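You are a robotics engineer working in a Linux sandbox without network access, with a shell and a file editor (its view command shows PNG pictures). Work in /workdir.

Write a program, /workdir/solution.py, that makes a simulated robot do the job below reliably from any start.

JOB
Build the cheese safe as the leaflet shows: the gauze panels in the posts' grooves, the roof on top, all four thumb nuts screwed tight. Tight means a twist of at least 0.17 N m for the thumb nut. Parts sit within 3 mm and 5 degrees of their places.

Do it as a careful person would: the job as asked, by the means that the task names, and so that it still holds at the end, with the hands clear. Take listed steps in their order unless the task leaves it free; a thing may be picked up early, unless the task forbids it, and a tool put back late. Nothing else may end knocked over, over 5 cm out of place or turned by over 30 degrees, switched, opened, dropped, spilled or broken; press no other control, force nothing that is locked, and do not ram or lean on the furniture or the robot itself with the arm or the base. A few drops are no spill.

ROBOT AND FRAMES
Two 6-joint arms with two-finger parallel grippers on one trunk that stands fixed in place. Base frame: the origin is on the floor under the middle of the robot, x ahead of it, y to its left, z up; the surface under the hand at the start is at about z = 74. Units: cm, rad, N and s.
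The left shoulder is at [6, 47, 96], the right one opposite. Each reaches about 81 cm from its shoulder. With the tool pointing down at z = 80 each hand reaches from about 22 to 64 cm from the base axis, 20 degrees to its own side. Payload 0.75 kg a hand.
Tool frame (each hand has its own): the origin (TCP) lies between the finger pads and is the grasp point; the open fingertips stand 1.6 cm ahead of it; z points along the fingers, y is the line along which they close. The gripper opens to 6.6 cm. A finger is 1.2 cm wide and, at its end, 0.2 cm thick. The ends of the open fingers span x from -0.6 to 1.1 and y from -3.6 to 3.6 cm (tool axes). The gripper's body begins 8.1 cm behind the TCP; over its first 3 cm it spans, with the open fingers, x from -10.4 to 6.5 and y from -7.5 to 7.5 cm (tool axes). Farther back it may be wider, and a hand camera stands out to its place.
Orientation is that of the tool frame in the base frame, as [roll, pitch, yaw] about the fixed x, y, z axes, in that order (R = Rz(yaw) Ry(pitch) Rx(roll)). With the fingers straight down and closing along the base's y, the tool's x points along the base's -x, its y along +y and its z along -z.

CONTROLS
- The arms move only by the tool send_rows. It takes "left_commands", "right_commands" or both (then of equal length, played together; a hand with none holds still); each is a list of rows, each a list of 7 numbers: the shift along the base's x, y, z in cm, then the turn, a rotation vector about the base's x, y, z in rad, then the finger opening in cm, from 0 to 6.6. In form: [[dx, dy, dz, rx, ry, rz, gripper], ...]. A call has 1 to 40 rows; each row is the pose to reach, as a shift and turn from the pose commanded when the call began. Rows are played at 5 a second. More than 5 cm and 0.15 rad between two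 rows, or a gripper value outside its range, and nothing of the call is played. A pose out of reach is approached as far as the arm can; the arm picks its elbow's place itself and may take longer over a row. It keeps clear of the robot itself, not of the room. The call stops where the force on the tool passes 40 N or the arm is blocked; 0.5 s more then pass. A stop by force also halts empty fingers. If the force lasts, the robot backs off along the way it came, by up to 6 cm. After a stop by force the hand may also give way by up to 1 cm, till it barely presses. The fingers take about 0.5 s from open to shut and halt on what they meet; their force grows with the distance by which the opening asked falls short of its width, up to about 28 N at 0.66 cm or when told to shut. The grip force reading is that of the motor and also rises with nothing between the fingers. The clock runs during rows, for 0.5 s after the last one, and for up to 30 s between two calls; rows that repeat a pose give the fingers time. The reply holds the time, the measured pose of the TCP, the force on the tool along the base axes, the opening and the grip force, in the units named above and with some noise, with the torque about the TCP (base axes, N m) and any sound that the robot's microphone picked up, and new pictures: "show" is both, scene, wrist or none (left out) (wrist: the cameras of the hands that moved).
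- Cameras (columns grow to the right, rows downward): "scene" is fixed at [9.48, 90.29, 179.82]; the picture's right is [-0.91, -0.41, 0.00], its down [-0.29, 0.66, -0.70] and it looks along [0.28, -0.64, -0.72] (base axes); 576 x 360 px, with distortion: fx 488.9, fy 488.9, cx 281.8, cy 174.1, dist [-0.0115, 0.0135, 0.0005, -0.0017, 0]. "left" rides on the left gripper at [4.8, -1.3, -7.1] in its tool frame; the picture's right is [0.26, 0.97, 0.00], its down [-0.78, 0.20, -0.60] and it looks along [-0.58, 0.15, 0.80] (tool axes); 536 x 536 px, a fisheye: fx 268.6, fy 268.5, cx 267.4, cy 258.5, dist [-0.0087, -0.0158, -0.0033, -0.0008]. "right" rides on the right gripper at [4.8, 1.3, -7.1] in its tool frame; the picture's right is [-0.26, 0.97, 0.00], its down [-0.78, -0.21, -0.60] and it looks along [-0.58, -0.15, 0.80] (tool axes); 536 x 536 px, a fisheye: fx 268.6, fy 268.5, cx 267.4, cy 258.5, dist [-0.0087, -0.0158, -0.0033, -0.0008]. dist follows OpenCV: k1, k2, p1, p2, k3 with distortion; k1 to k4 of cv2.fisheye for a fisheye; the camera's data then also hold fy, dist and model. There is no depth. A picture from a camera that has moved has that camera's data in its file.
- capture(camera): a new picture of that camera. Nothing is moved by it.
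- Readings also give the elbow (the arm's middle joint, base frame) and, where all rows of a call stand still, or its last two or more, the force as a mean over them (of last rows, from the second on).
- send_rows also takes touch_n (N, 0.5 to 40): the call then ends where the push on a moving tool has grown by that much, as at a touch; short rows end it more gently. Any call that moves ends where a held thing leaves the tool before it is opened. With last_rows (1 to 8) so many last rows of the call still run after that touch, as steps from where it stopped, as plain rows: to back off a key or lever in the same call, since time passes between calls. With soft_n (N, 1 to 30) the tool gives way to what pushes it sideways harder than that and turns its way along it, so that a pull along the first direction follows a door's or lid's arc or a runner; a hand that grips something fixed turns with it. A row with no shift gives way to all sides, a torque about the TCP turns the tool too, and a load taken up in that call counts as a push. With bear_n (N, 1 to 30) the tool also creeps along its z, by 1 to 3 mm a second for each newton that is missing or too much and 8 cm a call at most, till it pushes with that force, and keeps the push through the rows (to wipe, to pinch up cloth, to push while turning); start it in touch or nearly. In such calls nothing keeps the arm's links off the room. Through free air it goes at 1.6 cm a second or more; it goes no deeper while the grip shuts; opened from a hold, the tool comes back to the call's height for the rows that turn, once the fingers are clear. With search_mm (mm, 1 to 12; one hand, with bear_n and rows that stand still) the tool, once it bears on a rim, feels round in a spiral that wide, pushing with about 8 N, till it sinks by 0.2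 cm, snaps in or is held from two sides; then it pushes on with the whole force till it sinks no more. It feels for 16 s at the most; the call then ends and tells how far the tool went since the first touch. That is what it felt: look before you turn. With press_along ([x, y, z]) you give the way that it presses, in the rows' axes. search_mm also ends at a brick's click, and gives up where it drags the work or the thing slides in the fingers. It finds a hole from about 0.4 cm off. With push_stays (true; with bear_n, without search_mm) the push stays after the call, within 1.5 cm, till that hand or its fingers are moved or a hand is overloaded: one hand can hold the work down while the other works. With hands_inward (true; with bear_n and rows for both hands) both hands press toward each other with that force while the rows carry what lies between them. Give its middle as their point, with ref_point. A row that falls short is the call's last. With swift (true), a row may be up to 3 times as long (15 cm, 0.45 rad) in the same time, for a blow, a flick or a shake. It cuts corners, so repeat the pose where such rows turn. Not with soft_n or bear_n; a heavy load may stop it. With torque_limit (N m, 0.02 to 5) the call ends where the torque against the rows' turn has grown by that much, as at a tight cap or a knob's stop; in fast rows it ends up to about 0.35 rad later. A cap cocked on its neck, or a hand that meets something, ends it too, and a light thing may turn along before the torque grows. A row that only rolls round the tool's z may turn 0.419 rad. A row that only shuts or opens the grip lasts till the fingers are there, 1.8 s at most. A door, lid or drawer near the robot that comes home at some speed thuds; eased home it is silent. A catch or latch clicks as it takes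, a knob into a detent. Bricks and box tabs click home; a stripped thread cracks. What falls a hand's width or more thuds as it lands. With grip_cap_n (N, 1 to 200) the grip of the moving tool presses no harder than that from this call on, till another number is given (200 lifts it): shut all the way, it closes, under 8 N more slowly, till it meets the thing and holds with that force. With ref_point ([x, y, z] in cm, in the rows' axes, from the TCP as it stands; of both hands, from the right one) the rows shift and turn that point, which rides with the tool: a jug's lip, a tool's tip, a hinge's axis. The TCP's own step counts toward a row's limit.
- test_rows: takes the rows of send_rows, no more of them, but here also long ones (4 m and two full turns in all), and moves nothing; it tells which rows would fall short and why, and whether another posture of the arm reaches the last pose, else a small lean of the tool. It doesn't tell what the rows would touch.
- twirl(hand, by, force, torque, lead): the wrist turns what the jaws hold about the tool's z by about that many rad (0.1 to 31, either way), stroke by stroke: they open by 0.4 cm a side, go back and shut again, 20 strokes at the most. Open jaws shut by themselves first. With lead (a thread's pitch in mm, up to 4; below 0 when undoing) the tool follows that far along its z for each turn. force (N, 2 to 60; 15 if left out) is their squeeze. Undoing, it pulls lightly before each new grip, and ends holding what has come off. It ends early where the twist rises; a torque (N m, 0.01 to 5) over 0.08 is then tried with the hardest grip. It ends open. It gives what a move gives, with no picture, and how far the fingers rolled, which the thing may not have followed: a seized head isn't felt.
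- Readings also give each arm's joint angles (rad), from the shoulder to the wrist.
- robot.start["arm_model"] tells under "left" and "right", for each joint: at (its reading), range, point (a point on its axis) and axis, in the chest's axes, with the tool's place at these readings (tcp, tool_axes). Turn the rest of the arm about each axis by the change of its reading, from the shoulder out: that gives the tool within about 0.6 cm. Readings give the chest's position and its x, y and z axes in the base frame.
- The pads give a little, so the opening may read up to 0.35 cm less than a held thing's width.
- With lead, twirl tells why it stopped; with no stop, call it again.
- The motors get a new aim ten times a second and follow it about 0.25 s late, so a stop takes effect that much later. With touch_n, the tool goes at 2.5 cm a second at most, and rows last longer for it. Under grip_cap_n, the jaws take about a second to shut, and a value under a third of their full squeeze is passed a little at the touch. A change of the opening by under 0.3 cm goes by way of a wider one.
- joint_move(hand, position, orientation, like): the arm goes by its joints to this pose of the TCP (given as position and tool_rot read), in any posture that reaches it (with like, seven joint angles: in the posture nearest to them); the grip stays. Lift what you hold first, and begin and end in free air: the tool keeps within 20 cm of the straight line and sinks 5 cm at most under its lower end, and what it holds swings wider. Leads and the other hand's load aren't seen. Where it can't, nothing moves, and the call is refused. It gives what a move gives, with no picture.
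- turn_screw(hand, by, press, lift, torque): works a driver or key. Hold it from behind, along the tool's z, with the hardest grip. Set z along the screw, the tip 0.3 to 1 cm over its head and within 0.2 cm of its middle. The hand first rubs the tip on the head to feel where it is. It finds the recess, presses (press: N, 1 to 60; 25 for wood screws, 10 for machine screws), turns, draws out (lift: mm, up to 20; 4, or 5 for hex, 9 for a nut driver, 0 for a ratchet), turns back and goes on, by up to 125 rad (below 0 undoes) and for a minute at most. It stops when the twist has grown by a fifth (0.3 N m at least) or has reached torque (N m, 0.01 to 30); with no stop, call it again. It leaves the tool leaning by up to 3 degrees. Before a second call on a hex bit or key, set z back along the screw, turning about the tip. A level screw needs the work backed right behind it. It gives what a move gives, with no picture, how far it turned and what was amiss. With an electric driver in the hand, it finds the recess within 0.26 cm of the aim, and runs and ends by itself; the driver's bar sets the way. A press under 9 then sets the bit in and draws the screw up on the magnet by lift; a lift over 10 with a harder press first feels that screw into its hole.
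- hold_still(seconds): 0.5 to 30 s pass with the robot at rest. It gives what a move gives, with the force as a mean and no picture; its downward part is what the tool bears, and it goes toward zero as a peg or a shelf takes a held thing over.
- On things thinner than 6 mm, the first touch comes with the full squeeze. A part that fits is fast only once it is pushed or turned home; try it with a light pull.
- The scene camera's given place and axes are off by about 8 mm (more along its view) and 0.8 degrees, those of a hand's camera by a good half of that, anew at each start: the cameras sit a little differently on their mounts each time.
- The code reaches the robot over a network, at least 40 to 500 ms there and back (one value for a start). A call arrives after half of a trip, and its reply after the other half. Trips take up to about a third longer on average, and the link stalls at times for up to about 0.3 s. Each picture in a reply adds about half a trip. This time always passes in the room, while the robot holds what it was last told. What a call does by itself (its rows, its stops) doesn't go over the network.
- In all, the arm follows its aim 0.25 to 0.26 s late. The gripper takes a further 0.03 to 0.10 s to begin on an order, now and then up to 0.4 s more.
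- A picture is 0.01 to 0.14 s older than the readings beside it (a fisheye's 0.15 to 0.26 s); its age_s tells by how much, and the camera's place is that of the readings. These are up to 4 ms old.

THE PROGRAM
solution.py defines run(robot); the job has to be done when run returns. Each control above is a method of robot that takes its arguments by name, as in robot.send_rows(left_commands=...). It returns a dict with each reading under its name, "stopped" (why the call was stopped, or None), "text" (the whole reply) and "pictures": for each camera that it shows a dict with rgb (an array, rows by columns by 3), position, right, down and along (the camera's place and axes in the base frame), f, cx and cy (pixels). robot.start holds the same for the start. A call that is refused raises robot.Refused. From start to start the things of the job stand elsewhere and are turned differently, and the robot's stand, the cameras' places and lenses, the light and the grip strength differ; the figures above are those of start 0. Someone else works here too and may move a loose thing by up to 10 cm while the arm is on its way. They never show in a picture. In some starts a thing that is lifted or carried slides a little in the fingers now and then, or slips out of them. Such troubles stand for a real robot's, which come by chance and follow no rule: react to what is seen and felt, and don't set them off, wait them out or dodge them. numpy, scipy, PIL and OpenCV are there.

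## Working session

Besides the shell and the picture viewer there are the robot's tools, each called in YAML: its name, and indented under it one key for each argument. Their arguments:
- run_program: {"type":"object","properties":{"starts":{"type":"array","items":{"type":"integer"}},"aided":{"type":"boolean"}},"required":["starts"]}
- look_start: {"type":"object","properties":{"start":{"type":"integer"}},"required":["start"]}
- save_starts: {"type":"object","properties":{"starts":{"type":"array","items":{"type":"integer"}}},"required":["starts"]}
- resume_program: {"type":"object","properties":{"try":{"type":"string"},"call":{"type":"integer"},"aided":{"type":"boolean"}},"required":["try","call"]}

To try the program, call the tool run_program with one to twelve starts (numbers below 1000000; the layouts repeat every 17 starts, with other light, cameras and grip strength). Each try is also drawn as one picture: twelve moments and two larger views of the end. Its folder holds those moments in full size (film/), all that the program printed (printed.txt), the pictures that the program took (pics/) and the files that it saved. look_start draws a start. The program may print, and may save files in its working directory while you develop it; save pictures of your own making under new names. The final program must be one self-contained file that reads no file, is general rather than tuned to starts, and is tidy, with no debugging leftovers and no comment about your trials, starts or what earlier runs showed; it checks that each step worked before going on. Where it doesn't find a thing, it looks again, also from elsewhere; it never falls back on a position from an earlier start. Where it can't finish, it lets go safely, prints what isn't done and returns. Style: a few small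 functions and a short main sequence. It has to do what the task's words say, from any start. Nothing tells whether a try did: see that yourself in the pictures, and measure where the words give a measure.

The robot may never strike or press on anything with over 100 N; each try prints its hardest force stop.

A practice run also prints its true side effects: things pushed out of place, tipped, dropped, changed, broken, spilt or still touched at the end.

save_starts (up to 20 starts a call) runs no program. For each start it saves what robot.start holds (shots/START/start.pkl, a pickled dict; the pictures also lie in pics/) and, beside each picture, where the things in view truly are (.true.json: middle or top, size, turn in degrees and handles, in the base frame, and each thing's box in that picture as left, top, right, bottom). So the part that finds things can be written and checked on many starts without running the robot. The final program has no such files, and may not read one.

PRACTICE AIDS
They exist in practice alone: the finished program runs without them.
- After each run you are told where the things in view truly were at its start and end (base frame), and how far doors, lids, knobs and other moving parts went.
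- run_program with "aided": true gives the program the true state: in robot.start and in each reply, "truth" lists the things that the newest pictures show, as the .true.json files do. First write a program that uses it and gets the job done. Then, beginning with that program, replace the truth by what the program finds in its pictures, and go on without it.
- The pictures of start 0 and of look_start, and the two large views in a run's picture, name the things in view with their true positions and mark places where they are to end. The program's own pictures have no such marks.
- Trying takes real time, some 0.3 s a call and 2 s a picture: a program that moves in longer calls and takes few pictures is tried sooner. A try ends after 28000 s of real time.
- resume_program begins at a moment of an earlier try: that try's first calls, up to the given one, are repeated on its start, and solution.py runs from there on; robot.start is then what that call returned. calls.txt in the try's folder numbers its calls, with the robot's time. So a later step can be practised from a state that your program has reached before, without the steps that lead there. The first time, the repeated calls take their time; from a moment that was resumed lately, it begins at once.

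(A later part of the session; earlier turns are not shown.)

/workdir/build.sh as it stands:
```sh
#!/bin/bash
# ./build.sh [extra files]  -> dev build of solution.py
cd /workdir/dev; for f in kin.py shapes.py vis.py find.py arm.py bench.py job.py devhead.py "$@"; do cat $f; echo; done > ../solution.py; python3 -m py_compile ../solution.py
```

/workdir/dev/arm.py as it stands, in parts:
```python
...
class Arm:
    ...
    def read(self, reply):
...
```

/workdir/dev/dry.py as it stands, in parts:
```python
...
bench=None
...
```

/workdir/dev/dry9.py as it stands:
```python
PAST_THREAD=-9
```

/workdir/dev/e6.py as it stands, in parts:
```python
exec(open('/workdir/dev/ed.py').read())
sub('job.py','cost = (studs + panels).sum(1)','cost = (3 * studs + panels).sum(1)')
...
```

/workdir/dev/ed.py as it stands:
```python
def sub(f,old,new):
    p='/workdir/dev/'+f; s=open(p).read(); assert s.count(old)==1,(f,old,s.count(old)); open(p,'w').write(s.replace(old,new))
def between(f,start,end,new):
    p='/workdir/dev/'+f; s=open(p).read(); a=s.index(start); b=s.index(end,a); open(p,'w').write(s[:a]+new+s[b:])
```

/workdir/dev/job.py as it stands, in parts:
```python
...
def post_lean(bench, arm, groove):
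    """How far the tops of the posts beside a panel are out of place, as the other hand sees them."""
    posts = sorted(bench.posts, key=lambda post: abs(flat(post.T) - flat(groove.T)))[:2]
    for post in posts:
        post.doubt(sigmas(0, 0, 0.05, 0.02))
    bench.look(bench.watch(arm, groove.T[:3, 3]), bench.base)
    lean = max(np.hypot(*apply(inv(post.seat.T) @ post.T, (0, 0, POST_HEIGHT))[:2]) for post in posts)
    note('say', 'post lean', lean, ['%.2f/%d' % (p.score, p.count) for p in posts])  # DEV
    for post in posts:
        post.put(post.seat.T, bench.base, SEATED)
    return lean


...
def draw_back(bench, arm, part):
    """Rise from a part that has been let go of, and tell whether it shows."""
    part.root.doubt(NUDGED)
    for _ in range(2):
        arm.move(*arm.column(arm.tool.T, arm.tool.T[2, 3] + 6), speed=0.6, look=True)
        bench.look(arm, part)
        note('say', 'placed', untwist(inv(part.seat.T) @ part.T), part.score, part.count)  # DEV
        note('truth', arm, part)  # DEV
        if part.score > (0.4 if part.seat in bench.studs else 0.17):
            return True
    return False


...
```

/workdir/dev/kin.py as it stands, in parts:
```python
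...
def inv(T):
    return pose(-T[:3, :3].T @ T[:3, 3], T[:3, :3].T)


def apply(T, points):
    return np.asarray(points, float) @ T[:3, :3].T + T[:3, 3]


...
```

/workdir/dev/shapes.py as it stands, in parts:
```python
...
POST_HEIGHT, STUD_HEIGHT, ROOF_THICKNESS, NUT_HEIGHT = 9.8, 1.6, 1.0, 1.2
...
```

```bash
cd /workdir; cat > dev/e7.py <<'EOF'
exec(open('/workdir/dev/ed.py').read())
sub('job.py','''    """How far the tops of the posts beside a panel are out of place, as the other hand sees them."""''','''    """How far the tops of the posts beside a panel are out of place, as the other hand sees them; a poor fit counts too."""''')
sub('job.py','''    lean = max(np.hypot(*apply(inv(post.seat.T) @ post.T, (0, 0, POST_HEIGHT))[:2]) for post in posts)''','''    lean = max(np.hypot(*apply(inv(p.seat.T) @ p.T, (0, 0, POST_HEIGHT))[:2]) + 2 * max(0.38 - p.score, 0) for p in posts)''')
sub('job.py','(0.4 if part.seat in bench.studs else 0.17)','(0.4 if part.seat in bench.studs + bench.grooves else 0.17)')
EOF
python3 dev/e7.py; grep -n "drawn\|sight" dev/devhead.py; ./build.sh; python3 dev/dry.py 3 /workdir/dev/dry9.py 2>&1 | tail -2 | cut -c1-250; df -h /workdir | tail -1
```

```text
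21:        for uv, good, _ in view.drawn.values():
A thumb nut is tight, with a twist of about 0.33 N m.
3 (34,6,74 c22 e26) slideL0.00:5 (34,6,74 c20 e26) poL24:5 poL0:1 poL0:1 poL0:0 paL10:3 paL10:2 paL0:1 paL0:1 roR20:3 nuR15*:32 nuR0:15 nuR0:14 nuR15*:25 nuL0:8 nuR15*:25 nuL0:8 | t625 c218 v101 (np.float64(1.7), 'hand left c68 None') 3s
/dev/vda        252G  4.6G   77G   6% /
```

run_program:
  starts: [122,124,125,126,127,130,131,132,133,134,135,136]
  aided: true

```text
start 122: the program ran to its end; ended at 1247 s after 333 calls; force stops 0; side effects: none; picture: runs/037_start122/film.png
truly, at the start (base frame, cm): cheese safe base middle [41.9, 4.4, 75.0], turned 35.0 degrees; corner post middle [58.8, 42.5, 81.0], turned -109.0 degrees; corner post middle [57.0, 37.3, 81.0], turned -109.0 degrees; corner post middle [55.2, 32.1, 81.0], turned -109.0 degrees; corner post middle [53.4, 26.9, 81.0], turned -109.0 degrees; short gauze panel middle [29.5, 32.9, 79.3], turned -94.0 degrees; long gauze panel middle [34.3, 32.6, 79.3], turned -94.0 degrees; short gauze panel middle [39.1, 32.3, 79.3], turned -94.0 degrees; long gauze panel middle [43.9, 32.0, 79.3], turned -94.0 degrees; cheese safe roof middle [38.7, -26.2, 75.9], turned -74.0 degrees; thumb nut middle [62.8, -41.6, 74.6], turned 165.0 degrees; thumb nut middle [49.0, -43.8, 74.6], turned 72.0 degrees; thumb nut middle [61.2, -32.5, 74.6], turned -86.0 degrees; thumb nut middle [59.6, -21.7, 74.6], turned -90.0 degrees; panel holder middle [36.7, 32.4, 75.1], turned -94.0 degrees; post holder middle [56.1, 34.7, 75.0], turned -109.0 degrees
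truly, at the end (base frame, cm): cheese safe base middle [34.9, 5.7, 75.0], turned 73.0 degrees; corner post middle [43.7, 11.8, 81.0], turned 163.0 degrees; corner post middle [31.3, 15.7, 81.0], turned -108.0 degrees; corner post middle [26.2, -0.5, 81.0], turned -17.0 degrees; corner post middle [38.6, -4.5, 81.0], turned 73.0 degrees; short gauze panel middle [32.5, -2.5, 80.8], turned -18.0 degrees; long gauze panel middle [28.8, 7.7, 80.8], turned -108.0 degrees; cheese safe roof middle [34.9, 5.6, 87.7], turned -107.0 degrees; thumb nut middle [62.8, -41.6, 74.6], turned 165.0 degrees; thumb nut middle [49.0, -43.8, 74.6], turned 72.0 degrees; thumb nut middle [30.6, 10.7, 87.4], turned 113.0 degrees; thumb nut middle [38.6, -4.4, 87.4], turned -92.0 degrees; panel holder middle [36.7, 32.4, 75.1], turned -94.0 degrees; post holder middle [56.0, 34.7, 75.0], turned -109.0 degrees
Stopped, as the nut could not be moved. Not done: the thumb nuts.
calls 333 clock 1247 real 2350 in calls 2201

start 124: the program ran to its end; ended at 1245 s after 411 calls; force stops 0; side effects: none; picture: runs/037_start124/film.png
truly, at the start (base frame, cm): cheese safe base middle [43.6, -2.5, 75.0], turned -118.0 degrees; corner post middle [61.9, 24.9, 81.0], turned -93.0 degrees; corner post middle [61.6, 19.4, 81.0], turned -93.0 degrees; corner post middle [61.4, 13.9, 81.0], turned -93.0 degrees; corner post middle [61.1, 8.4, 81.0], turned -93.0 degrees; short gauze panel middle [32.7, 24.4, 79.3], turned -71.0 degrees; long gauze panel middle [37.2, 25.9, 79.3], turned -71.0 degrees; short gauze panel middle [41.8, 27.5, 79.3], turned -71.0 degrees; long gauze panel middle [46.3, 29.1, 79.3], turned -71.0 degrees; cheese safe roof middle [41.2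, -31.6, 75.9], turned 88.0 degrees; thumb nut middle [61.2, -5.9, 74.6], turned -62.0 degrees; thumb nut middle [58.0, -51.4, 74.6], turned 73.0 degrees; thumb nut middle [51.6, -48.3, 74.6], turned 43.0 degrees; thumb nut middle [62.6, -17.1, 74.6], turned 124.0 degrees; leaflet middle [77.9, -15.7, 87.3], turned -90.0 degrees
truly, at the end (base frame, cm): cheese safe base middle [34.4, 4.0, 75.0], turned -105.0 degrees; corner post middle [38.4, -5.9, 81.1], turned 72.0 degrees; corner post middle [25.9, -2.5, 81.0], turned -18.0 degrees; corner post middle [43.0, 10.4, 81.0], turned 167.0 degrees; corner post middle [30.4, 13.9, 81.0], turned -108.0 degrees; short gauze panel middle [32.2, -4.2, 80.8], turned -15.0 degrees; short gauze panel middle [36.6, 12.2, 80.8], turned -16.0 degrees; long gauze panel middle [28.1, 5.7, 80.8], turned -105.0 degrees; cheese safe roof middle [34.4, 4.0, 87.7], turned 75.0 degrees; thumb nut middle [38.4, -5.9, 87.4], turned 116.0 degrees; thumb nut middle [30.4, 13.9, 87.4], turned 5.0 degrees; thumb nut middle [43.0, 10.4, 87.4], turned -155.0 degrees; thumb nut middle [25.9, -2.5, 87.4], turned -28.0 degrees; panel holder middle [39.5, 26.9, 75.1], turned -71.0 degrees
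A thumb nut is tight, with a twist of about 0.43 N m.
A thumb nut is tight, with a twist of about 0.32 N m.
A thumb nut is tight, with a twist of about 0.30 N m.
A thumb nut is tight, with a twist of about 0.30 N m.
calls 411 clock 1245 real 2362 in calls 2249

start 125: the program ran to its end; ended at 1163 s after 383 calls; force stops 0; side effects: none; picture: runs/037_start125/film.png
truly, at the start (base frame, cm): cheese safe base middle [44.3, 6.8, 75.0], turned 10.0 degrees; corner post middle [62.0, 30.1, 81.0], turned -92.0 degrees; corner post middle [61.8, 24.6, 81.0], turned -92.0 degrees; corner post middle [61.6, 19.1, 81.0], turned -92.0 degrees; corner post middle [61.4, 13.6, 81.0], turned -92.0 degrees; short gauze panel middle [38.0, 28.7, 79.3], turned -85.0 degrees; long gauze panel middle [42.8, 29.1, 79.3], turned -85.0 degrees; short gauze panel middle [47.6, 29.5, 79.3], turned -85.0 degrees; long gauze panel middle [52.3, 29.8, 79.3], turned -85.0 degrees; cheese safe roof middle [48.3, -43.2, 75.9], turned -98.0 degrees; thumb nut middle [66.9, -26.5, 74.6], turned 47.0 degrees; thumb nut middle [67.9, -34.5, 74.6], turned -134.0 degrees; thumb nut middle [47.9, -14.9, 74.6], turned 80.0 degrees; thumb nut middle [55.1, -15.3, 74.6], turned 16.0 degrees; panel holder middle [45.2, 29.3, 75.1], turned -85.0 degrees; post holder middle [61.7, 21.9, 75.0], turned -92.0 degrees
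truly, at the end (base frame, cm): cheese safe base middle [38.4, 5.4, 75.0], turned 79.0 degrees; corner post middle [43.1, -4.2, 81.1], turned 76.0 degrees; corner post middle [30.4, -1.6, 81.1], turned -14.0 degrees; corner post middle [46.4, 12.5, 81.0], turned 166.0 degrees; corner post middle [33.6, 15.0, 81.1], turned -104.0 degrees; short gauze panel middle [36.7, -2.9, 80.8], turned -11.0 degrees; long gauze panel middle [44.8, 4.1, 80.8], turned -101.0 degrees; cheese safe roof middle [38.4, 5.5, 87.7], turned -101.0 degrees; thumb nut middle [46.4, 12.5, 87.4], turned -65.0 degrees; thumb nut middle [33.6, 15.0, 87.4], turned 131.0 degrees; thumb nut middle [43.2, -4.2, 87.4], turned 22.0 degrees; thumb nut middle [30.4, -1.6, 87.4], turned -134.0 degrees; panel holder middle [45.1, 29.3, 75.1], turned -85.0 degrees
A thumb nut is tight, with a twist of about 0.35 N m.
A thumb nut is tight, with a twist of about 0.33 N m.
A thumb nut is tight, with a twist of about 0.30 N m.
A thumb nut is tight, with a twist of about 0.29 N m.
calls 383 clock 1162 real 2299 in calls 2189

start 126: the program ran to its end; ended at 1273 s after 408 calls; force stops 0; side effects: none; picture: runs/037_start126/film.png
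truly, at the start (base frame, cm): cheese safe base middle [45.8, 17.9, 75.0], turned 120.0 degrees; corner post middle [58.8, 52.5, 81.0], turned -82.0 degrees; corner post middle [59.5, 47.1, 81.0], turned -82.0 degrees; corner post middle [60.3, 41.6, 81.0], turned -82.0 degrees; corner post middle [61.1, 36.2, 81.0], turned -82.0 degrees; short gauze panel middle [31.4, 50.1, 79.3], turned -93.0 degrees; long gauze panel middle [36.2, 49.9, 79.3], turned -93.0 degrees; short gauze panel middle [41.0, 49.7, 79.3], turned -93.0 degrees; long gauze panel middle [45.8, 49.5, 79.3], turned -93.0 degrees; cheese safe roof middle [40.1, -15.7, 75.9], turned -81.0 degrees; thumb nut middle [58.9, -23.2, 74.6], turned -79.0 degrees; thumb nut middle [63.3, 29.8, 74.6], turned 100.0 degrees; thumb nut middle [29.1, 9.5, 74.6], turned -26.0 degrees; thumb nut middle [62.8, -12.4, 74.6], turned 77.0 degrees; panel holder middle [38.6, 49.8, 75.1], turned -93.0 degrees; post holder middle [59.9, 44.4, 75.0], turned -82.0 degrees
truly, at the end (base frame, cm): cheese safe base middle [32.5, 14.8, 75.0], turned 87.0 degrees; corner post middle [38.6, 6.0, 81.0], turned 85.0 degrees; corner post middle [25.6, 6.6, 81.0], turned -6.0 degrees; short gauze panel middle [32.1, 6.3, 80.8], turned 177.0 degrees; cheese safe roof middle [32.5, 14.9, 87.7], turned -93.0 degrees; thumb nut middle [26.4, 23.6, 87.4], turned 140.0 degrees; thumb nut middle [39.4, 23.0, 87.4], turned -86.0 degrees; thumb nut middle [38.6, 6.0, 87.4], turned 153.0 degrees; thumb nut middle [25.6, 6.6, 87.4], turned -70.0 degrees; panel holder middle [38.6, 49.8, 75.1], turned -93.0 degrees; post holder middle [59.8, 44.3, 75.0], turned -82.0 degrees
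A thumb nut is tight, with a twist of about 0.32 N m.
A thumb nut is tight, with a twist of about 0.30 N m.
A thumb nut is tight, with a twist of about 0.30 N m.
A thumb nut is tight, with a twist of about 0.30 N m.
calls 408 clock 1273 real 2372 in calls 2243

start 127: the program ran to its end; ended at 1037 s after 359 calls; force stops 0; side effects: none; picture: runs/037_start127/film.png
truly, at the start (base frame, cm): cheese safe base middle [40.1, 13.4, 75.0], turned 129.0 degrees; corner post middle [56.8, 57.1, 81.0], turned -102.0 degrees; corner post middle [55.6, 51.8, 81.0], turned -102.0 degrees; corner post middle [54.4, 46.4, 81.0], turned -102.0 degrees; corner post middle [53.2, 41.0, 81.0], turned -102.0 degrees; short gauze panel middle [27.9, 46.0, 79.3], turned -114.0 degrees; long gauze panel middle [32.3, 44.0, 79.3], turned -114.0 degrees; short gauze panel middle [36.6, 42.0, 79.3], turned -114.0 degrees; long gauze panel middle [41.0, 40.0, 79.3], turned -114.0 degrees; cheese safe roof middle [39.1, -21.8, 75.9], turned 68.0 degrees; thumb nut middle [57.0, 19.4, 74.6], turned -141.0 degrees; thumb nut middle [57.8, 13.1, 74.6], turned 76.0 degrees; thumb nut middle [64.9, -27.4, 74.6], turned 179.0 degrees; thumb nut middle [54.2, -6.5, 74.6], turned -173.0 degrees; panel holder middle [34.5, 43.0, 75.1], turned -114.0 degrees; post holder middle [55.0, 49.1, 75.0], turned -102.0 degrees
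truly, at the end (base frame, cm): cheese safe base middle [31.6, 6.6, 75.0], turned 76.0 degrees; corner post middle [35.8, -3.1, 81.1], turned 74.0 degrees; corner post middle [23.3, -0.1, 81.1], turned -17.0 degrees; short gauze panel middle [29.6, -1.6, 80.9], turned 166.0 degrees; cheese safe roof middle [31.5, 6.6, 87.7], turned 77.0 degrees; thumb nut middle [39.9, 13.3, 87.4], turned 23.0 degrees; thumb nut middle [23.3, -0.1, 87.4], turned -126.0 degrees; thumb nut middle [27.3, 16.4, 87.4], turned 47.0 degrees; thumb nut middle [35.8, -3.1, 87.4], turned -6.0 degrees; panel holder middle [34.5, 43.0, 75.1], turned -114.0 degrees; post holder middle [55.0, 49.1, 75.0], turned -102.0 degrees
A thumb nut is tight, with a twist of about 0.30 N m.
A thumb nut is tight, with a twist of about 0.30 N m.
A thumb nut is tight, with a twist of about 0.32 N m.
A thumb nut is tight, with a twist of about 0.37 N m.
calls 359 clock 1037 real 2008 in calls 1909

start 130: the program ran to its end; ended at 1167 s after 391 calls; force stops 0; side effects: none; picture: runs/037_start130/film.png
truly, at the start (base frame, cm): cheese safe base middle [33.1, 11.9, 75.0], turned 174.0 degrees; corner post middle [54.7, 52.1, 81.0], turned -102.0 degrees; corner post middle [53.5, 46.7, 81.0], turned -102.0 degrees; corner post middle [52.3, 41.3, 81.0], turned -102.0 degrees; corner post middle [51.1, 36.0, 81.0], turned -102.0 degrees; short gauze panel middle [22.6, 37.4, 79.3], turned -102.0 degrees; long gauze panel middle [27.3, 36.4, 79.3], turned -102.0 degrees; short gauze panel middle [32.0, 35.4, 79.3], turned -102.0 degrees; long gauze panel middle [36.7, 34.4, 79.3], turned -102.0 degrees; cheese safe roof middle [30.1, -26.1, 75.9], turned 81.0 degrees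; thumb nut middle [40.7, -3.0, 74.6], turned -129.0 degrees; thumb nut middle [56.8, -23.7, 74.6], turned 16.0 degrees; thumb nut middle [23.4, -4.8, 74.6], turned -63.0 degrees; thumb nut middle [50.5, -11.8, 74.6], turned 115.0 degrees; panel holder middle [29.7, 35.9, 75.1], turned -102.0 degrees; post holder middle [52.9, 44.0, 75.0], turned -102.0 degrees
truly, at the end (base frame, cm): cheese safe base middle [31.7, 7.9, 75.0], turned -125.0 degrees; corner post middle [32.2, -2.7, 81.0], turned 54.0 degrees; corner post middle [41.9, 11.1, 81.0], turned 143.0 degrees; corner post middle [31.3, 18.6, 81.0], turned -128.0 degrees; corner post middle [21.6, 4.7, 81.0], turned -38.0 degrees; short gauze panel middle [26.8, 1.0, 80.8], turned -35.0 degrees; long gauze panel middle [37.1, 4.2, 80.8], turned -125.0 degrees; cheese safe roof middle [31.7, 7.8, 87.7], turned 55.0 degrees; thumb nut middle [32.2, -2.7, 87.4], turned -15.0 degrees; thumb nut middle [31.3, 18.6, 87.4], turned -105.0 degrees; thumb nut middle [21.6, 4.7, 87.4], turned 32.0 degrees; thumb nut middle [41.9, 11.1, 87.4], turned -41.0 degrees; panel holder middle [29.7, 35.9, 75.1], turned -102.0 degrees; post holder middle [52.8, 43.9, 75.0], turned -103.0 degrees
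A thumb nut is tight, with a twist of about 0.31 N m.
A thumb nut is tight, with a twist of about 0.32 N m.
A thumb nut is tight, with a twist of about 0.40 N m.
A thumb nut is tight, with a twist of about 0.34 N m.
calls 391 clock 1167 real 2206 in calls 2097

start 131: the program ran to its end; ended at 1080 s after 345 calls; force stops 0; side effects: none; picture: runs/037_start131/film.png
truly, at the start (base frame, cm): cheese safe base middle [40.4, 7.1, 75.0], turned 75.0 degrees; corner post middle [58.8, 41.5, 81.0], turned -89.0 degrees; corner post middle [58.9, 36.0, 81.0], turned -89.0 degrees; corner post middle [59.0, 30.5, 81.0], turned -89.0 degrees; corner post middle [59.1, 25.0, 81.0], turned -89.0 degrees; short gauze panel middle [36.1, 31.9, 79.3], turned -86.0 degrees; long gauze panel middle [40.9, 32.2, 79.3], turned -86.0 degrees; short gauze panel middle [45.6, 32.6, 79.3], turned -86.0 degrees; long gauze panel middle [50.4, 32.9, 79.3], turned -86.0 degrees; cheese safe roof middle [39.8, -32.3, 75.9], turned -113.0 degrees; thumb nut middle [55.3, -19.4, 74.6], turned 174.0 degrees; thumb nut middle [36.2, -14.7, 74.6], turned -25.0 degrees; thumb nut middle [50.5, -14.2, 74.6], turned -123.0 degrees; thumb nut middle [72.4, -25.0, 74.6], turned 24.0 degrees
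truly, at the end (base frame, cm): cheese safe base middle [34.2, 6.1, 75.0], turned 75.0 degrees; corner post middle [38.2, -3.8, 81.1], turned 72.0 degrees; corner post middle [25.6, -0.3, 81.1], turned -18.0 degrees; corner post middle [42.7, 12.6, 81.0], turned 162.0 degrees; corner post middle [30.1, 16.0, 81.0], turned -108.0 degrees; short gauze panel middle [31.9, -2.0, 80.8], turned -15.0 degrees; short gauze panel middle [36.5, 14.3, 80.8], turned -15.0 degrees; long gauze panel middle [27.9, 7.9, 80.8], turned -105.0 degrees; cheese safe roof middle [34.2, 6.0, 87.7], turned -106.0 degrees; thumb nut middle [42.7, 12.6, 87.4], turned 129.0 degrees; thumb nut middle [38.2, -3.8, 87.4], turned -54.0 degrees; thumb nut middle [25.6, -0.3, 87.4], turned 115.0 degrees; thumb nut middle [30.1, 16.0, 87.4], turned -69.0 degrees; panel holder middle [43.2, 32.4, 75.1], turned -86.0 degrees; post holder middle [58.8, 33.3, 75.0], turned -89.0 degrees
A thumb nut is tight, with a twist of about 0.30 N m.
A thumb nut is tight, with a twist of about 0.31 N m.
A thumb nut is tight, with a twist of about 0.32 N m.
A thumb nut is tight, with a twist of about 0.31 N m.
calls 345 clock 1080 real 2095 in calls 2007

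start 132: the program ran to its end; ended at 1129 s after 390 calls; force stops 0; side effects: none; picture: runs/037_start132/film.png
truly, at the start (base frame, cm): cheese safe base middle [42.5, -0.9, 75.0], turned -5.0 degrees; corner post middle [53.0, 35.2, 81.0], turned -88.0 degrees; corner post middle [53.2, 29.7, 81.0], turned -88.0 degrees; corner post middle [53.3, 24.2, 81.0], turned -88.0 degrees; corner post middle [53.5, 18.7, 81.0], turned -88.0 degrees; short gauze panel middle [26.5, 32.5, 79.3], turned -100.0 degrees; long gauze panel middle [31.2, 31.6, 79.3], turned -100.0 degrees; short gauze panel middle [35.9, 30.8, 79.3], turned -100.0 degrees; long gauze panel middle [40.7, 30.0, 79.3], turned -100.0 degrees; cheese safe roof middle [41.4, -29.8, 75.9], turned -95.0 degrees; thumb nut middle [25.0, -13.7, 74.6], turned 9.0 degrees; thumb nut middle [53.8, -14.0, 74.6], turned -145.0 degrees; thumb nut middle [49.1, -15.0, 74.6], turned 88.0 degrees; thumb nut middle [58.7, -25.7, 74.6], turned -176.0 degrees; panel holder middle [33.6, 31.2, 75.1], turned -100.0 degrees; post holder middle [53.2, 27.0, 75.0], turned -88.0 degrees
truly, at the end (base frame, cm): cheese safe base middle [31.8, 6.2, 75.0], turned 67.0 degrees; corner post middle [41.1, 11.6, 81.1], turned 156.0 degrees; corner post middle [34.6, -4.1, 81.1], turned 67.0 degrees; corner post middle [22.5, 1.0, 81.1], turned -23.0 degrees; corner post middle [29.1, 16.5, 81.1], turned -115.0 degrees; short gauze panel middle [28.6, -1.6, 80.8], turned -23.0 degrees; long gauze panel middle [37.9, 3.8, 80.8], turned -112.0 degrees; cheese safe roof middle [31.9, 6.3, 87.7], turned -112.0 degrees; thumb nut middle [34.6, -4.1, 87.4], turned 166.0 degrees; thumb nut middle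 [22.5, 1.0, 87.4], turned 95.0 degrees; thumb nut middle [41.1, 11.6, 87.4], turned -43.0 degrees; thumb nut middle [29.1, 16.5, 87.4], turned 119.0 degrees; panel holder middle [33.6, 31.2, 75.1], turned -100.0 degrees; post holder middle [53.2, 27.0, 75.0], turned -88.0 degrees
A thumb nut is tight, with a twist of about 0.31 N m.
A thumb nut is tight, with a twist of about 0.31 N m.
A thumb nut is tight, with a twist of about 0.29 N m.
A thumb nut is tight, with a twist of about 0.28 N m.
calls 390 clock 1129 real 2263 in calls 2164

start 133: the program ran to its end; ended at 1093 s after 373 calls; force stops 0; side effects: none; picture: runs/037_start133/film.png
truly, at the start (base frame, cm): cheese safe base middle [34.7, 8.1, 75.0], turned 142.0 degrees; corner post middle [48.1, 44.0, 81.0], turned -87.0 degrees; corner post middle [48.4, 38.5, 81.0], turned -87.0 degrees; corner post middle [48.8, 33.0, 81.0], turned -87.0 degrees; corner post middle [49.1, 27.5, 81.0], turned -87.0 degrees; short gauze panel middle [24.7, 34.0, 79.3], turned -93.0 degrees; long gauze panel middle [29.5, 33.8, 79.3], turned -93.0 degrees; short gauze panel middle [34.3, 33.5, 79.3], turned -93.0 degrees; long gauze panel middle [39.1, 33.3, 79.3], turned -93.0 degrees; cheese safe roof middle [32.4, -30.7, 75.9], turned 87.0 degrees; thumb nut middle [38.5, -11.1, 74.6], turned 93.0 degrees; thumb nut middle [53.1, 8.9, 74.6], turned 21.0 degrees; thumb nut middle [45.8, -17.6, 74.6], turned 29.0 degrees; thumb nut middle [43.5, -13.0, 74.6], turned 172.0 degrees; panel holder middle [31.9, 33.7, 75.1], turned -93.0 degrees; post holder middle [48.6, 35.8, 75.0], turned -87.0 degrees
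truly, at the end (base frame, cm): cheese safe base middle [31.3, 7.4, 75.0], turned 75.0 degrees; corner post middle [35.3, -2.5, 81.0], turned 73.0 degrees; corner post middle [39.8, 13.8, 81.0], turned 162.0 degrees; corner post middle [27.3, 17.2, 81.1], turned -106.0 degrees; corner post middle [22.8, 0.9, 81.1], turned -18.0 degrees; short gauze panel middle [29.1, -0.8, 80.8], turned -15.0 degrees; long gauze panel middle [37.6, 5.6, 80.8], turned -105.0 degrees; short gauze panel middle [33.6, 15.5, 80.8], turned -15.0 degrees; long gauze panel middle [25.1, 9.1, 80.9], turned -105.0 degrees; cheese safe roof middle [31.2, 7.3, 87.7], turned 75.0 degrees; thumb nut middle [35.3, -2.5, 87.4], turned -145.0 degrees; thumb nut middle [39.8, 13.8, 87.4], turned -115.0 degrees; thumb nut middle [22.8, 0.9, 87.4], turned 40.0 degrees; panel holder middle [31.8, 33.7, 75.1], turned -93.0 degrees; post holder middle [48.5, 35.7, 75.0], turned -87.0 degrees
A thumb nut is tight, with a twist of about 0.33 N m.
A thumb nut is tight, with a twist of about 0.32 N m.
A thumb nut is tight, with a twist of about 0.29 N m.
A thumb nut is tight, with a twist of about 0.29 N m.
calls 373 clock 1093 real 2096 in calls 1994

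start 134: the program ran to its end; ended at 1438 s after 515 calls; force stops 0; side effects: none; picture: runs/037_start134/film.png
truly, at the start (base frame, cm): cheese safe base middle [50.1, -5.5, 75.0], turned 8.0 degrees; corner post middle [67.0, 37.5, 81.0], turned -100.0 degrees; corner post middle [66.0, 32.1, 81.0], turned -100.0 degrees; corner post middle [65.1, 26.7, 81.0], turned -100.0 degrees; corner post middle [64.2, 21.2, 81.0], turned -100.0 degrees; short gauze panel middle [38.3, 28.3, 79.3], turned -72.0 degrees; long gauze panel middle [42.9, 29.8, 79.3], turned -72.0 degrees; short gauze panel middle [47.5, 31.2, 79.3], turned -72.0 degrees; long gauze panel middle [52.0, 32.7, 79.3], turned -72.0 degrees; cheese safe roof middle [43.0, -42.2, 75.9], turned 82.0 degrees; thumb nut middle [45.8, -27.1, 74.6], turned 82.0 degrees; thumb nut middle [42.7, -20.5, 74.6], turned -68.0 degrees; thumb nut middle [56.9, -31.9, 74.6], turned -155.0 degrees; thumb nut middle [60.7, -48.2, 74.6], turned -166.0 degrees
truly, at the end (base frame, cm): cheese safe base middle [39.3, 6.5, 75.0], turned 70.0 degrees; corner post middle [30.3, 0.7, 81.1], turned -22.0 degrees; corner post middle [42.6, -3.7, 81.1], turned 68.0 degrees; corner post middle [48.3, 12.3, 81.1], turned 157.0 degrees; short gauze panel middle [36.4, -1.5, 80.9], turned -19.0 degrees; cheese safe roof middle [39.3, 6.6, 87.7], turned 71.0 degrees; thumb nut middle [48.3, 12.3, 87.4], turned -45.0 degrees; thumb nut middle [42.6, -3.7, 87.4], turned 117.0 degrees; thumb nut middle [30.3, 0.7, 87.4], turned 63.0 degrees; thumb nut middle [36.0, 16.7, 87.4], turned 59.0 degrees; panel holder middle [45.2, 30.5, 75.1], turned -72.0 degrees
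A thumb nut is tight, with a twist of about 0.30 N m.
A thumb nut is tight, with a twist of about 0.27 N m.
A thumb nut is tight, with a twist of about 0.29 N m.
A thumb nut is tight, with a twist of about 0.26 N m.
calls 515 clock 1438 real 2764 in calls 2635

start 135: the program ran to its end; ended at 747 s after 212 calls; force stops 0; side effects: none; picture: runs/037_start135/film.png
truly, at the start (base frame, cm): cheese safe base middle [49.1, 9.7, 75.0], turned -150.0 degrees; corner post middle [58.7, 46.0, 81.0], turned -86.0 degrees; corner post middle [59.0, 40.5, 81.0], turned -86.0 degrees; corner post middle [59.4, 35.0, 81.0], turned -86.0 degrees; corner post middle [59.7, 29.5, 81.0], turned -86.0 degrees; short gauze panel middle [33.6, 41.5, 79.3], turned -106.0 degrees; long gauze panel middle [38.3, 40.2, 79.3], turned -106.0 degrees; short gauze panel middle [42.9, 38.9, 79.3], turned -106.0 degrees; long gauze panel middle [47.5, 37.6, 79.3], turned -106.0 degrees; cheese safe roof middle [40.2, -24.8, 75.9], turned -73.0 degrees; thumb nut middle [43.2, -8.8, 74.6], turned 104.0 degrees; thumb nut middle [59.7, -8.1, 74.6], turned -27.0 degrees; thumb nut middle [70.7, -28.2, 74.6], turned -62.0 degrees; thumb nut middle [59.7, -18.7, 74.6], turned -71.0 degrees; panel holder middle [40.6, 39.6, 75.1], turned -106.0 degrees; post holder middle [59.2, 37.8, 75.0], turned -86.0 degrees
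truly, at the end (base frame, cm): cheese safe base middle [34.4, 14.3, 75.0], turned -94.0 degrees; corner post middle [40.3, 5.3, 81.0], turned 84.0 degrees; corner post middle [27.3, 6.3, 81.1], turned -7.0 degrees; corner post middle [41.6, 22.3, 81.1], turned 176.0 degrees; short gauze panel middle [33.8, 5.8, 80.8], turned 176.0 degrees; cheese safe roof middle [34.4, 14.3, 87.7], turned -95.0 degrees; thumb nut middle [34.5, 8.3, 87.4], turned 107.0 degrees; thumb nut middle [27.3, 6.3, 87.7], turned 108.0 degrees; thumb nut middle [40.3, 5.3, 87.7], turned 122.0 degrees; thumb nut middle [59.7, -18.7, 74.6], turned -71.0 degrees; panel holder middle [40.6, 39.6, 75.1], turned -106.0 degrees; post holder middle [59.1, 37.8, 75.0], turned -86.0 degrees
Stopped, as the nut cannot be reached. Not done: the thumb nuts.
calls 212 clock 747 real 1379 in calls 1307

start 136: the program ran to its end; ended at 1261 s after 411 calls; force stops 2, the hardest at 40 N; side effects: none; picture: runs/037_start136/film.png
truly, at the start (base frame, cm): cheese safe base middle [55.5, 5.8, 75.0], turned 37.0 degrees; corner post middle [60.2, 42.2, 81.0], turned -70.0 degrees; corner post middle [62.2, 37.1, 81.0], turned -70.0 degrees; corner post middle [64.1, 31.9, 81.0], turned -70.0 degrees; corner post middle [66.0, 26.8, 81.0], turned -70.0 degrees; short gauze panel middle [35.6, 37.7, 79.3], turned -89.0 degrees; long gauze panel middle [40.4, 37.7, 79.3], turned -89.0 degrees; short gauze panel middle [45.2, 37.8, 79.3], turned -89.0 degrees; long gauze panel middle [50.0, 37.9, 79.3], turned -89.0 degrees; cheese safe roof middle [47.3, -25.9, 75.9], turned -89.0 degrees; thumb nut middle [59.4, -44.6, 74.6], turned 158.0 degrees; thumb nut middle [69.2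, -36.6, 74.6], turned 56.0 degrees; thumb nut middle [60.8, -26.6, 74.6], turned 90.0 degrees; thumb nut middle [66.4, -17.0, 74.6], turned 175.0 degrees
truly, at the end (base frame, cm): cheese safe base middle [37.4, 14.0, 75.0], turned 87.0 degrees; corner post middle [43.4, 5.2, 81.0], turned 87.0 degrees; corner post middle [30.4, 5.9, 81.0], turned -6.0 degrees; short gauze panel middle [36.9, 5.5, 80.8], turned -3.0 degrees; long gauze panel middle [43.9, 13.6, 80.8], turned -93.0 degrees; cheese safe roof middle [37.2, 14.1, 87.7], turned -93.0 degrees; thumb nut middle [31.4, 22.8, 87.4], turned 142.0 degrees; thumb nut middle [44.4, 22.1, 87.4], turned 50.0 degrees; thumb nut middle [30.4, 5.9, 87.4], turned -40.0 degrees; thumb nut middle [43.4, 5.2, 87.4], turned 51.0 degrees; panel holder middle [42.8, 37.8, 75.1], turned -89.0 degrees
A thumb nut is tight, with a twist of about 0.29 N m.
A thumb nut is tight, with a twist of about 0.31 N m.
A thumb nut is tight, with a twist of about 0.31 N m.
A thumb nut is tight, with a twist of about 0.29 N m.
calls 411 clock 1260 real 2445 in calls 2316
```

```bash
cd /workdir; awk '/route nut/{f=1} f' runs/037_start122/trace.txt | grep -v "stroke\|regrip\| v[0-9][0-9][0-9]\|  move\|truth" | cut -c1-170 | head -70; echo; grep "site\|slide\|slid\|BLOCK" runs/037_start135/trace.txt | cut -c1-170; grep "route nut" runs/037_start135/trace.txt; grep -B3 -A2 STOP runs/037_start136/trace.txt | cut -c1-170
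```

```text
c157 t601 route nut 30.40 right lean 15.00 [28.82  3.9  86.79] False
c159 t610   view r fing 1.00 LOST() (nut:0.72/76)
c161 t614 pick nut right [0.06 0.04 0.03|1 1 -4] 2.35
c163 t618   STOP stopped in row 10 (right hand): the held thing left the tool; the commanded pose is now the measured one
c163 t618 SLIPPED
c166 t624   view r fing 0.96 (base:0.24/80 post:0.54/13 post:0.33/18 panel:0.27/49 roof:0.95/55)
c167 t625   view r fing 0.96 (base:0.29/80 post:0.62/13 post:0.17/18 panel:0.21/48 roof:0.94/54)
c167 t625   view r fing 0.96 (base:0.29/80 post:0.62/13 post:0.17/18 panel:0.21/48 roof:0.94/54) (panel holder:0.88/17) (roof:0.94/54) (post holder:0.93/14) () (nut:0.79/
c167 t625 route nut 34.21 right lean 30.00 [28.87  3.84 86.78] False
c168 t629   view r fing 0.77 (nut:0.82/76)
c170 t632 pick nut right [-0.08 0.09 0.18|3 -0 -3] 2.25
c172 t640   view r fing 0.96 (post:0.61/33 post:0.50/4 panel:1.00/8 roof:0.80/178) (panel holder:0.64/11) (nut:0.60/82)
c172 t640 at nut [-0.20 0.40 1.83|6 -19 1] 1.85 in hand [-0.38 -0.16  1.89] lean 31 0.60 2.25 [1.0, 2.7, 4.4]
c172 t640    true nut [([29.0, 3.9, 89.3], -173.0, 180)] post [] roof [([35.0, 5.7, 87.7], -107.0, 0)]
c173 t643   view r fing 0.86 (base:0.00/1 post:0.36/65 post:0.50/11 panel:0.68/75 roof:0.68/195) LOST() (nut:0.62/53)
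c173 t643 at nut [-0.19 0.02 -0.05|2 10 -2] -0.04 in hand [-0.37 -0.16  1.91] lean 31 0.62 2.25 [1.8, 3.3, 7.1]
c173 t643    true nut [([28.7, 4.0, 87.4], -173.0, 178)] post [] roof [([35.0, 5.7, 87.7], -107.0, 0)]
c175 t648   view r fing 0.98 (post:0.90/10 post:0.57/14 post:1.00/3 roof:0.84/119 nut:0.86/78) (panel holder:0.96/50)
c175 t648 placed [-0.04 -0.03 -0.00|-0 0 2618] 0.86 78
c175 t648    true nut [([28.7, 4.0, 87.4], -173.0, 180)] post [] roof [([35.0, 5.7, 87.7], -107.0, 0)]
c175 t648 route nut 15.05 right lean 0.00 [38.7  -4.44 87.4 ] True
c176 t651   view r fing 0.99 (post:0.70/10 post:0.67/15 post:0.50/12 roof:0.85/172 nut:0.77/64) (panel holder:1.00/33)
c178 t655 pick nut right [-0.02 -0.15 -0.15|-0 -7 4] 2.24
c180 t660   view r fing 1.00 (base:0.56/105 post:0.59/17 post:0.42/31 roof:0.60/186) (nut:0.65/72)
c180 t660 at nut [0.10 -0.02 3.31|5 4 -4] 3.31 in hand [0.01 0.04 2.04] lean 0 0.65 2.24 [3.8, 5.4, 5.1]
c180 t660    true nut [([38.6, -4.4, 91.4], 156.0, 180)] post [([38.6, -4.4, 81.0], 72.0, 0)] roof [([35.0, 5.7, 87.7], -107.0, 0)]
c182 t676   view r fing 0.98 (base:0.48/124 post:0.33/20 post:0.15/27 roof:0.85/156) (nut:0.71/72)
c182 t676 at nut [0.10 0.02 -0.62|5 -5 0] -0.61 in hand [0.03 0.04 2.02] lean 0 0.71 2.24 [2.8, 5.0, 9.1]
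c182 t676    true nut [([38.6, -4.4, 87.4], 156.0, 180)] post [([38.6, -4.4, 81.0], 73.0, 0)] roof [([35.0, 5.7, 87.7], -107.0, 0)]
c183 t680   view r fing 1.00 (base:0.57/118 post:0.55/20 post:0.10/21 roof:0.81/147) (nut:0.80/79)
c183 t680 at nut [0.05 -0.04 0.67|-0 11 -1] 0.68 in hand [0.06 0.06 1.97] lean 0 0.80 2.24 [7.9, 11.5, -4.0]
c183 t680    true nut [([38.6, -4.4, 88.6], 156.0, 180)] post [([38.6, -4.4, 81.0], 73.0, 0)] roof [([35.0, 5.7, 87.7], -107.0, 0)]
c185 t694   view r fing 0.98 (base:0.53/124 post:0.30/21 post:0.12/25 roof:0.84/158) (nut:0.74/78)
c185 t694 at nut [0.09 0.04 -0.57|8 3 5] -0.56 in hand [0.06 0.06 1.96] lean 0 0.74 2.24 [2.5, 3.4, 8.7]
c185 t694    true nut [([38.6, -4.4, 87.4], 157.0, 180)] post [([38.6, -4.4, 81.0], 73.0, 0)] roof [([35.0, 5.7, 87.7], -107.0, 0)]
c186 t697   view r fing 0.98 (base:0.53/117 post:0.32/19 post:0.00/19 roof:0.85/152) (nut:0.81/79)
c186 t697 at nut [0.17 -0.02 0.51|-0 2 -2] 0.51 in hand [0.07 0.07 1.95] lean 1 0.81 2.24 [-13.5, -17.0, -3.3]
c186 t697    true nut [([38.6, -4.5, 88.5], 156.0, 179)] post [([38.6, -4.4, 81.0], 73.0, 0)] roof [([35.0, 5.7, 87.7], -107.0, 0)]
c188 t711   view r fing 1.00 (base:0.52/120 post:0.40/20 post:0.12/23 roof:0.84/150) (nut:0.80/79)
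c188 t711 at nut [0.01 0.11 0.04|11 13 -3] 0.06 in hand [0.08 0.06 1.95] lean 1 0.80 2.24 [9.5, 13.4, 17.1]
c188 t711    true nut [([38.9, -4.3, 88.0], 156.0, 180)] post [([38.6, -4.3, 81.1], 73.0, 1)] roof [([35.0, 5.8, 87.7], -107.0, 0)]
c191 t718 AT STUD False True [39.23 -4.21 87.21] 0.65
c191 t718   view r fing 0.97 (base:1.00/45 post:0.70/10 roof:0.91/128 nut:0.65/51)
c191 t718 placed [0.00 0.00 0.00|0 0 0] 0.65 51
c191 t718    true nut [([39.4, -3.8, 87.8], -1.0, 160)] post [([38.6, -4.4, 81.0], 72.0, 0)] roof [([35.0, 5.6, 87.7], -107.0, 0)]
c191 t718 route nut 38.43 right lean 30.00 [28.85  3.88 86.82] False
c192 t726 AT STUD False True [39.29 -4.15 87.18] 0.75
c192 t726   view r fing 1.00 (post:0.00/14 post:0.78/12 post:0.53/10 roof:0.66/136 nut:0.75/83)
c194 t731 pick nut right [-0.18 0.01 -0.08|3 0 -1] 2.41
c196 t737   view r fing 0.90 (post:0.40/5 post:0.67/39 post:0.50/6 roof:0.79/189) (panel holder:0.92/13) (nut:0.58/85)
c196 t737 at nut [-0.04 0.11 1.66|-3 -11 -2] 1.67 in hand [-0.34 -0.14  2.18] lean 30 0.58 2.41 [1.7, 2.8, 5.5]
c196 t737    true nut [([28.7, 3.8, 89.1], 32.0, 179)] post [] roof [([35.0, 5.6, 87.7], -107.0, 0)]
c197 t740   view r fing 0.88 (base:0.00/2 post:0.00/1 post:0.38/75 post:0.00/11 panel:0.63/78 roof:0.74/210) LOST() (nut:0.71/59)
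c197 t740 at nut [-0.01 0.09 -0.05|3 19 -3] -0.03 in hand [-0.33 -0.14  2.21] lean 29 0.71 2.41 [0.5, 1.3, 7.7]
c197 t740    true nut [([28.7, 3.8, 87.4], 32.0, 178)] post [] roof [([35.0, 5.7, 87.7], -107.0, 0)]
c199 t745   view r fing 0.99 (post:1.00/10 post:0.36/14 post:0.75/12 roof:0.83/184 nut:0.79/58) (panel holder:0.96/48)
c199 t745 placed [0.14 0.03 -0.00|-0 0 2618] 0.79 58
c199 t745    true nut [([28.7, 3.8, 87.4], 32.0, 180)] post [] roof [([35.0, 5.6, 87.7], -107.0, 0)]
c199 t745 route nut 13.19 right lean 0.00 [38.7  -4.52 87.43] True
c200 t748   view r fing 0.99 (post:0.50/10 post:0.50/14 post:0.75/12 roof:0.84/170 nut:0.78/69) (panel holder:1.00/32)
c202 t752 pick nut right [0.09 0.15 0.05|-3 2 -1] 2.39
c204 t757   view r fing 0.85 (base:0.58/106 post:0.73/19 post:0.24/28 roof:0.65/189) (nut:0.70/89)
c204 t757 at nut [0.11 -0.11 3.17|4 0 1] 3.18 in hand [-0.09 -0.01  1.82] lean 1 0.70 2.39 [4.8, 8.0, 4.3]
c204 t757    true nut [([38.5, -4.5, 91.2], 2.0, 180)] post [([38.6, -4.4, 81.0], 72.0, 0)] roof [([35.0, 5.7, 87.7], -107.0, 0)]
c206 t773   view r fing 0.81 (base:0.45/124 post:0.29/22 post:0.12/25 roof:0.83/161) (nut:0.62/76)
c206 t773 at nut [0.00 -0.04 -0.61|-0 5 1] -0.60 in hand [-0.08 -0.02  1.83] lean 1 0.62 2.39 [2.2, 3.1, 5.1]
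c206 t773    true nut [([38.6, -4.4, 87.4], 2.0, 180)] post [([38.6, -4.4, 81.0], 72.0, 0)] roof [([35.0, 5.6, 87.7], -107.0, 0)]
c207 t777   view r fing 0.88 (base:0.48/118 post:0.41/19 post:0.16/23 roof:0.82/149) (nut:0.72/87)
c207 t777 at nut [0.20 0.04 0.69|5 4 1] 0.70 in hand [-0.07 -0.02  1.82] lean 1 0.72 2.39 [13.6, 17.6, -2.1]
c207 t777    true nut [([38.6, -4.6, 88.7], 2.0, 180)] post [([38.6, -4.4, 81.0], 72.0, 0)] roof [([35.0, 5.6, 87.7], -107.0, 0)]

c8 t36 site [34.14+7.01j] [70.45] 18.48 13013.02 edge 24.50 [0.69 0.   0.   0.  ] [1.2  0.   0.   0.04]
c8 t36 slide 0.42 0.00 left [-10.02   6.24   0.77]
c11 t50 site [34.05+7.18j] [67.99] 18.16 2560.16 edge 24.50 [0.31 0.   0.   0.  ] [1.38 0.   0.   0.  ]
c11 t50 slide 0.99 0.00 left [10.02  6.24  0.77]
c15 t61 slid [0.76 0.01 0.01|0 -5 22] [0.80 -0.09 -0.00|-0 0 33] 1.34 [14.8, -6.3, -7.9]
c16 t64 slid [-0.01 0.02 -0.03|3 -1 -4] [-0.02 -0.05 -0.00|-0 0 -2] 1.34 [11.9, -6.9, -8.7]
c17 t67 slid [-0.65 0.40 0.01|-6 -3 -45] [-0.84 0.64 -0.00|-0 0 -71] 1.34 [9.1, -7.3, -6.7]
c18 t70 slid [-0.44 0.21 0.06|4 8 -5] [-0.72 0.63 -0.00|0 -0 -48] 1.39 [2.5, -6.4, -10.3]
c19 t73 slid [-0.04 0.14 0.06|-4 1 -8] [-0.21 0.40 -0.00|-0 0 -35] 1.45 [2.5, -8.4, -9.9]
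c23 t82 site [34.49+14.19j] [86.14] 24.42 593.83 edge 24.50 [0.97 0.   0.   0.  ] [0. 0. 0. 0.]
c23 t82 slide 0.84 0.00 left [10.02 -6.76  0.77]
c27 t93 slid [-0.82 0.31 0.15|1 7 3] [-0.92 0.19 -0.00|-0 0 10] 1.32 [10.1, -14.7, -6.8]
c28 t96 slid [0.31 -0.10 -0.07|2 -7 -3] [0.35 -0.08 -0.00|-0 -0 -5] 1.32 [10.1, -10.9, -7.5]
c32 t105 site [33.52+6.58j] [75.84] 17.97 23.31 edge 24.50 [0.91 0.   0.   0.  ] [0.16 0.   0.   1.14]
c132 t465 route nut 28.96 right lean 30.00 [28.74 11.39 86.81] False
c141 t492 route nut 7.64 left lean 0.00 [40.3   5.52 87.43] True
c151 t518 route nut 34.51 right lean 40.00 [28.72 11.41 86.81] False
c160 t548 route nut 7.73 left lean 0.00 [40.24  5.49 87.42] True
c181 t625 route nut 32.14 right lean 30.00 [28.77 11.43 86.83] False
c190 t659 route nut 7.40 left lean 0.00 [27.39  6.43 87.43] True
c211 t737 route nut 143.70 right lean 30.00 [28.71 11.36 86.83] False
c145 t515   view r fing 0.95 LOST() LOST() LOST() (roof:0.60/62)
c146 t517   view l fing 0.49 (base:0.57/147 post:0.84/50 post:0.81/43 post:0.65/68 panel:0.38/47 panel:0.50/139) (post holder:0.91/106) (panel holder:0.99/113) (roof:0.89
c146 t517 at roof [-0.34 0.01 2.67|16 41 5] 3.24 in hand [ 0.09 -0.06  2.94] lean 37 0.89 1.76 [-17.2, -28.3, -5.5]
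c147 t519   STOP stopped in row 4 (right hand): the force on the tool passed its limit at 40 N (the readings are from after the stop); the commanded pose is now the measu
c147 t519   view r fing 0.95 LOST() LOST() LOST() (roof:0.68/63)
c148 t521   view l fing 0.49 (base:0.54/147 post:0.89/44 post:0.84/41 post:0.56/63 panel:0.33/47 panel:0.66/107) (post holder:0.90/106) (panel holder:0.98/114) (roof:0.87
c148 t521 at roof [-0.42 0.07 2.24|10 30 6] 2.65 in hand [ 0.11 -0.06  2.88] lean 36 0.87 1.76 [-0.3, -1.1, 1.1]
c149 t524   STOP stopped in row 10 (right hand): the force on the tool passed its limit at 40 N (the readings are from after the stop); the commanded pose is now the meas
c149 t524   view r fing 0.95 LOST() (post holder:0.78/9) LOST() (roof:0.92/60)
c150 t526   view l fing 0.49 (base:0.54/147 post:0.97/32 post:0.93/31 post:0.49/50 panel:0.13/31 panel:0.40/102) (post holder:0.92/106) (panel holder:0.99/113) (roof:0.96
```

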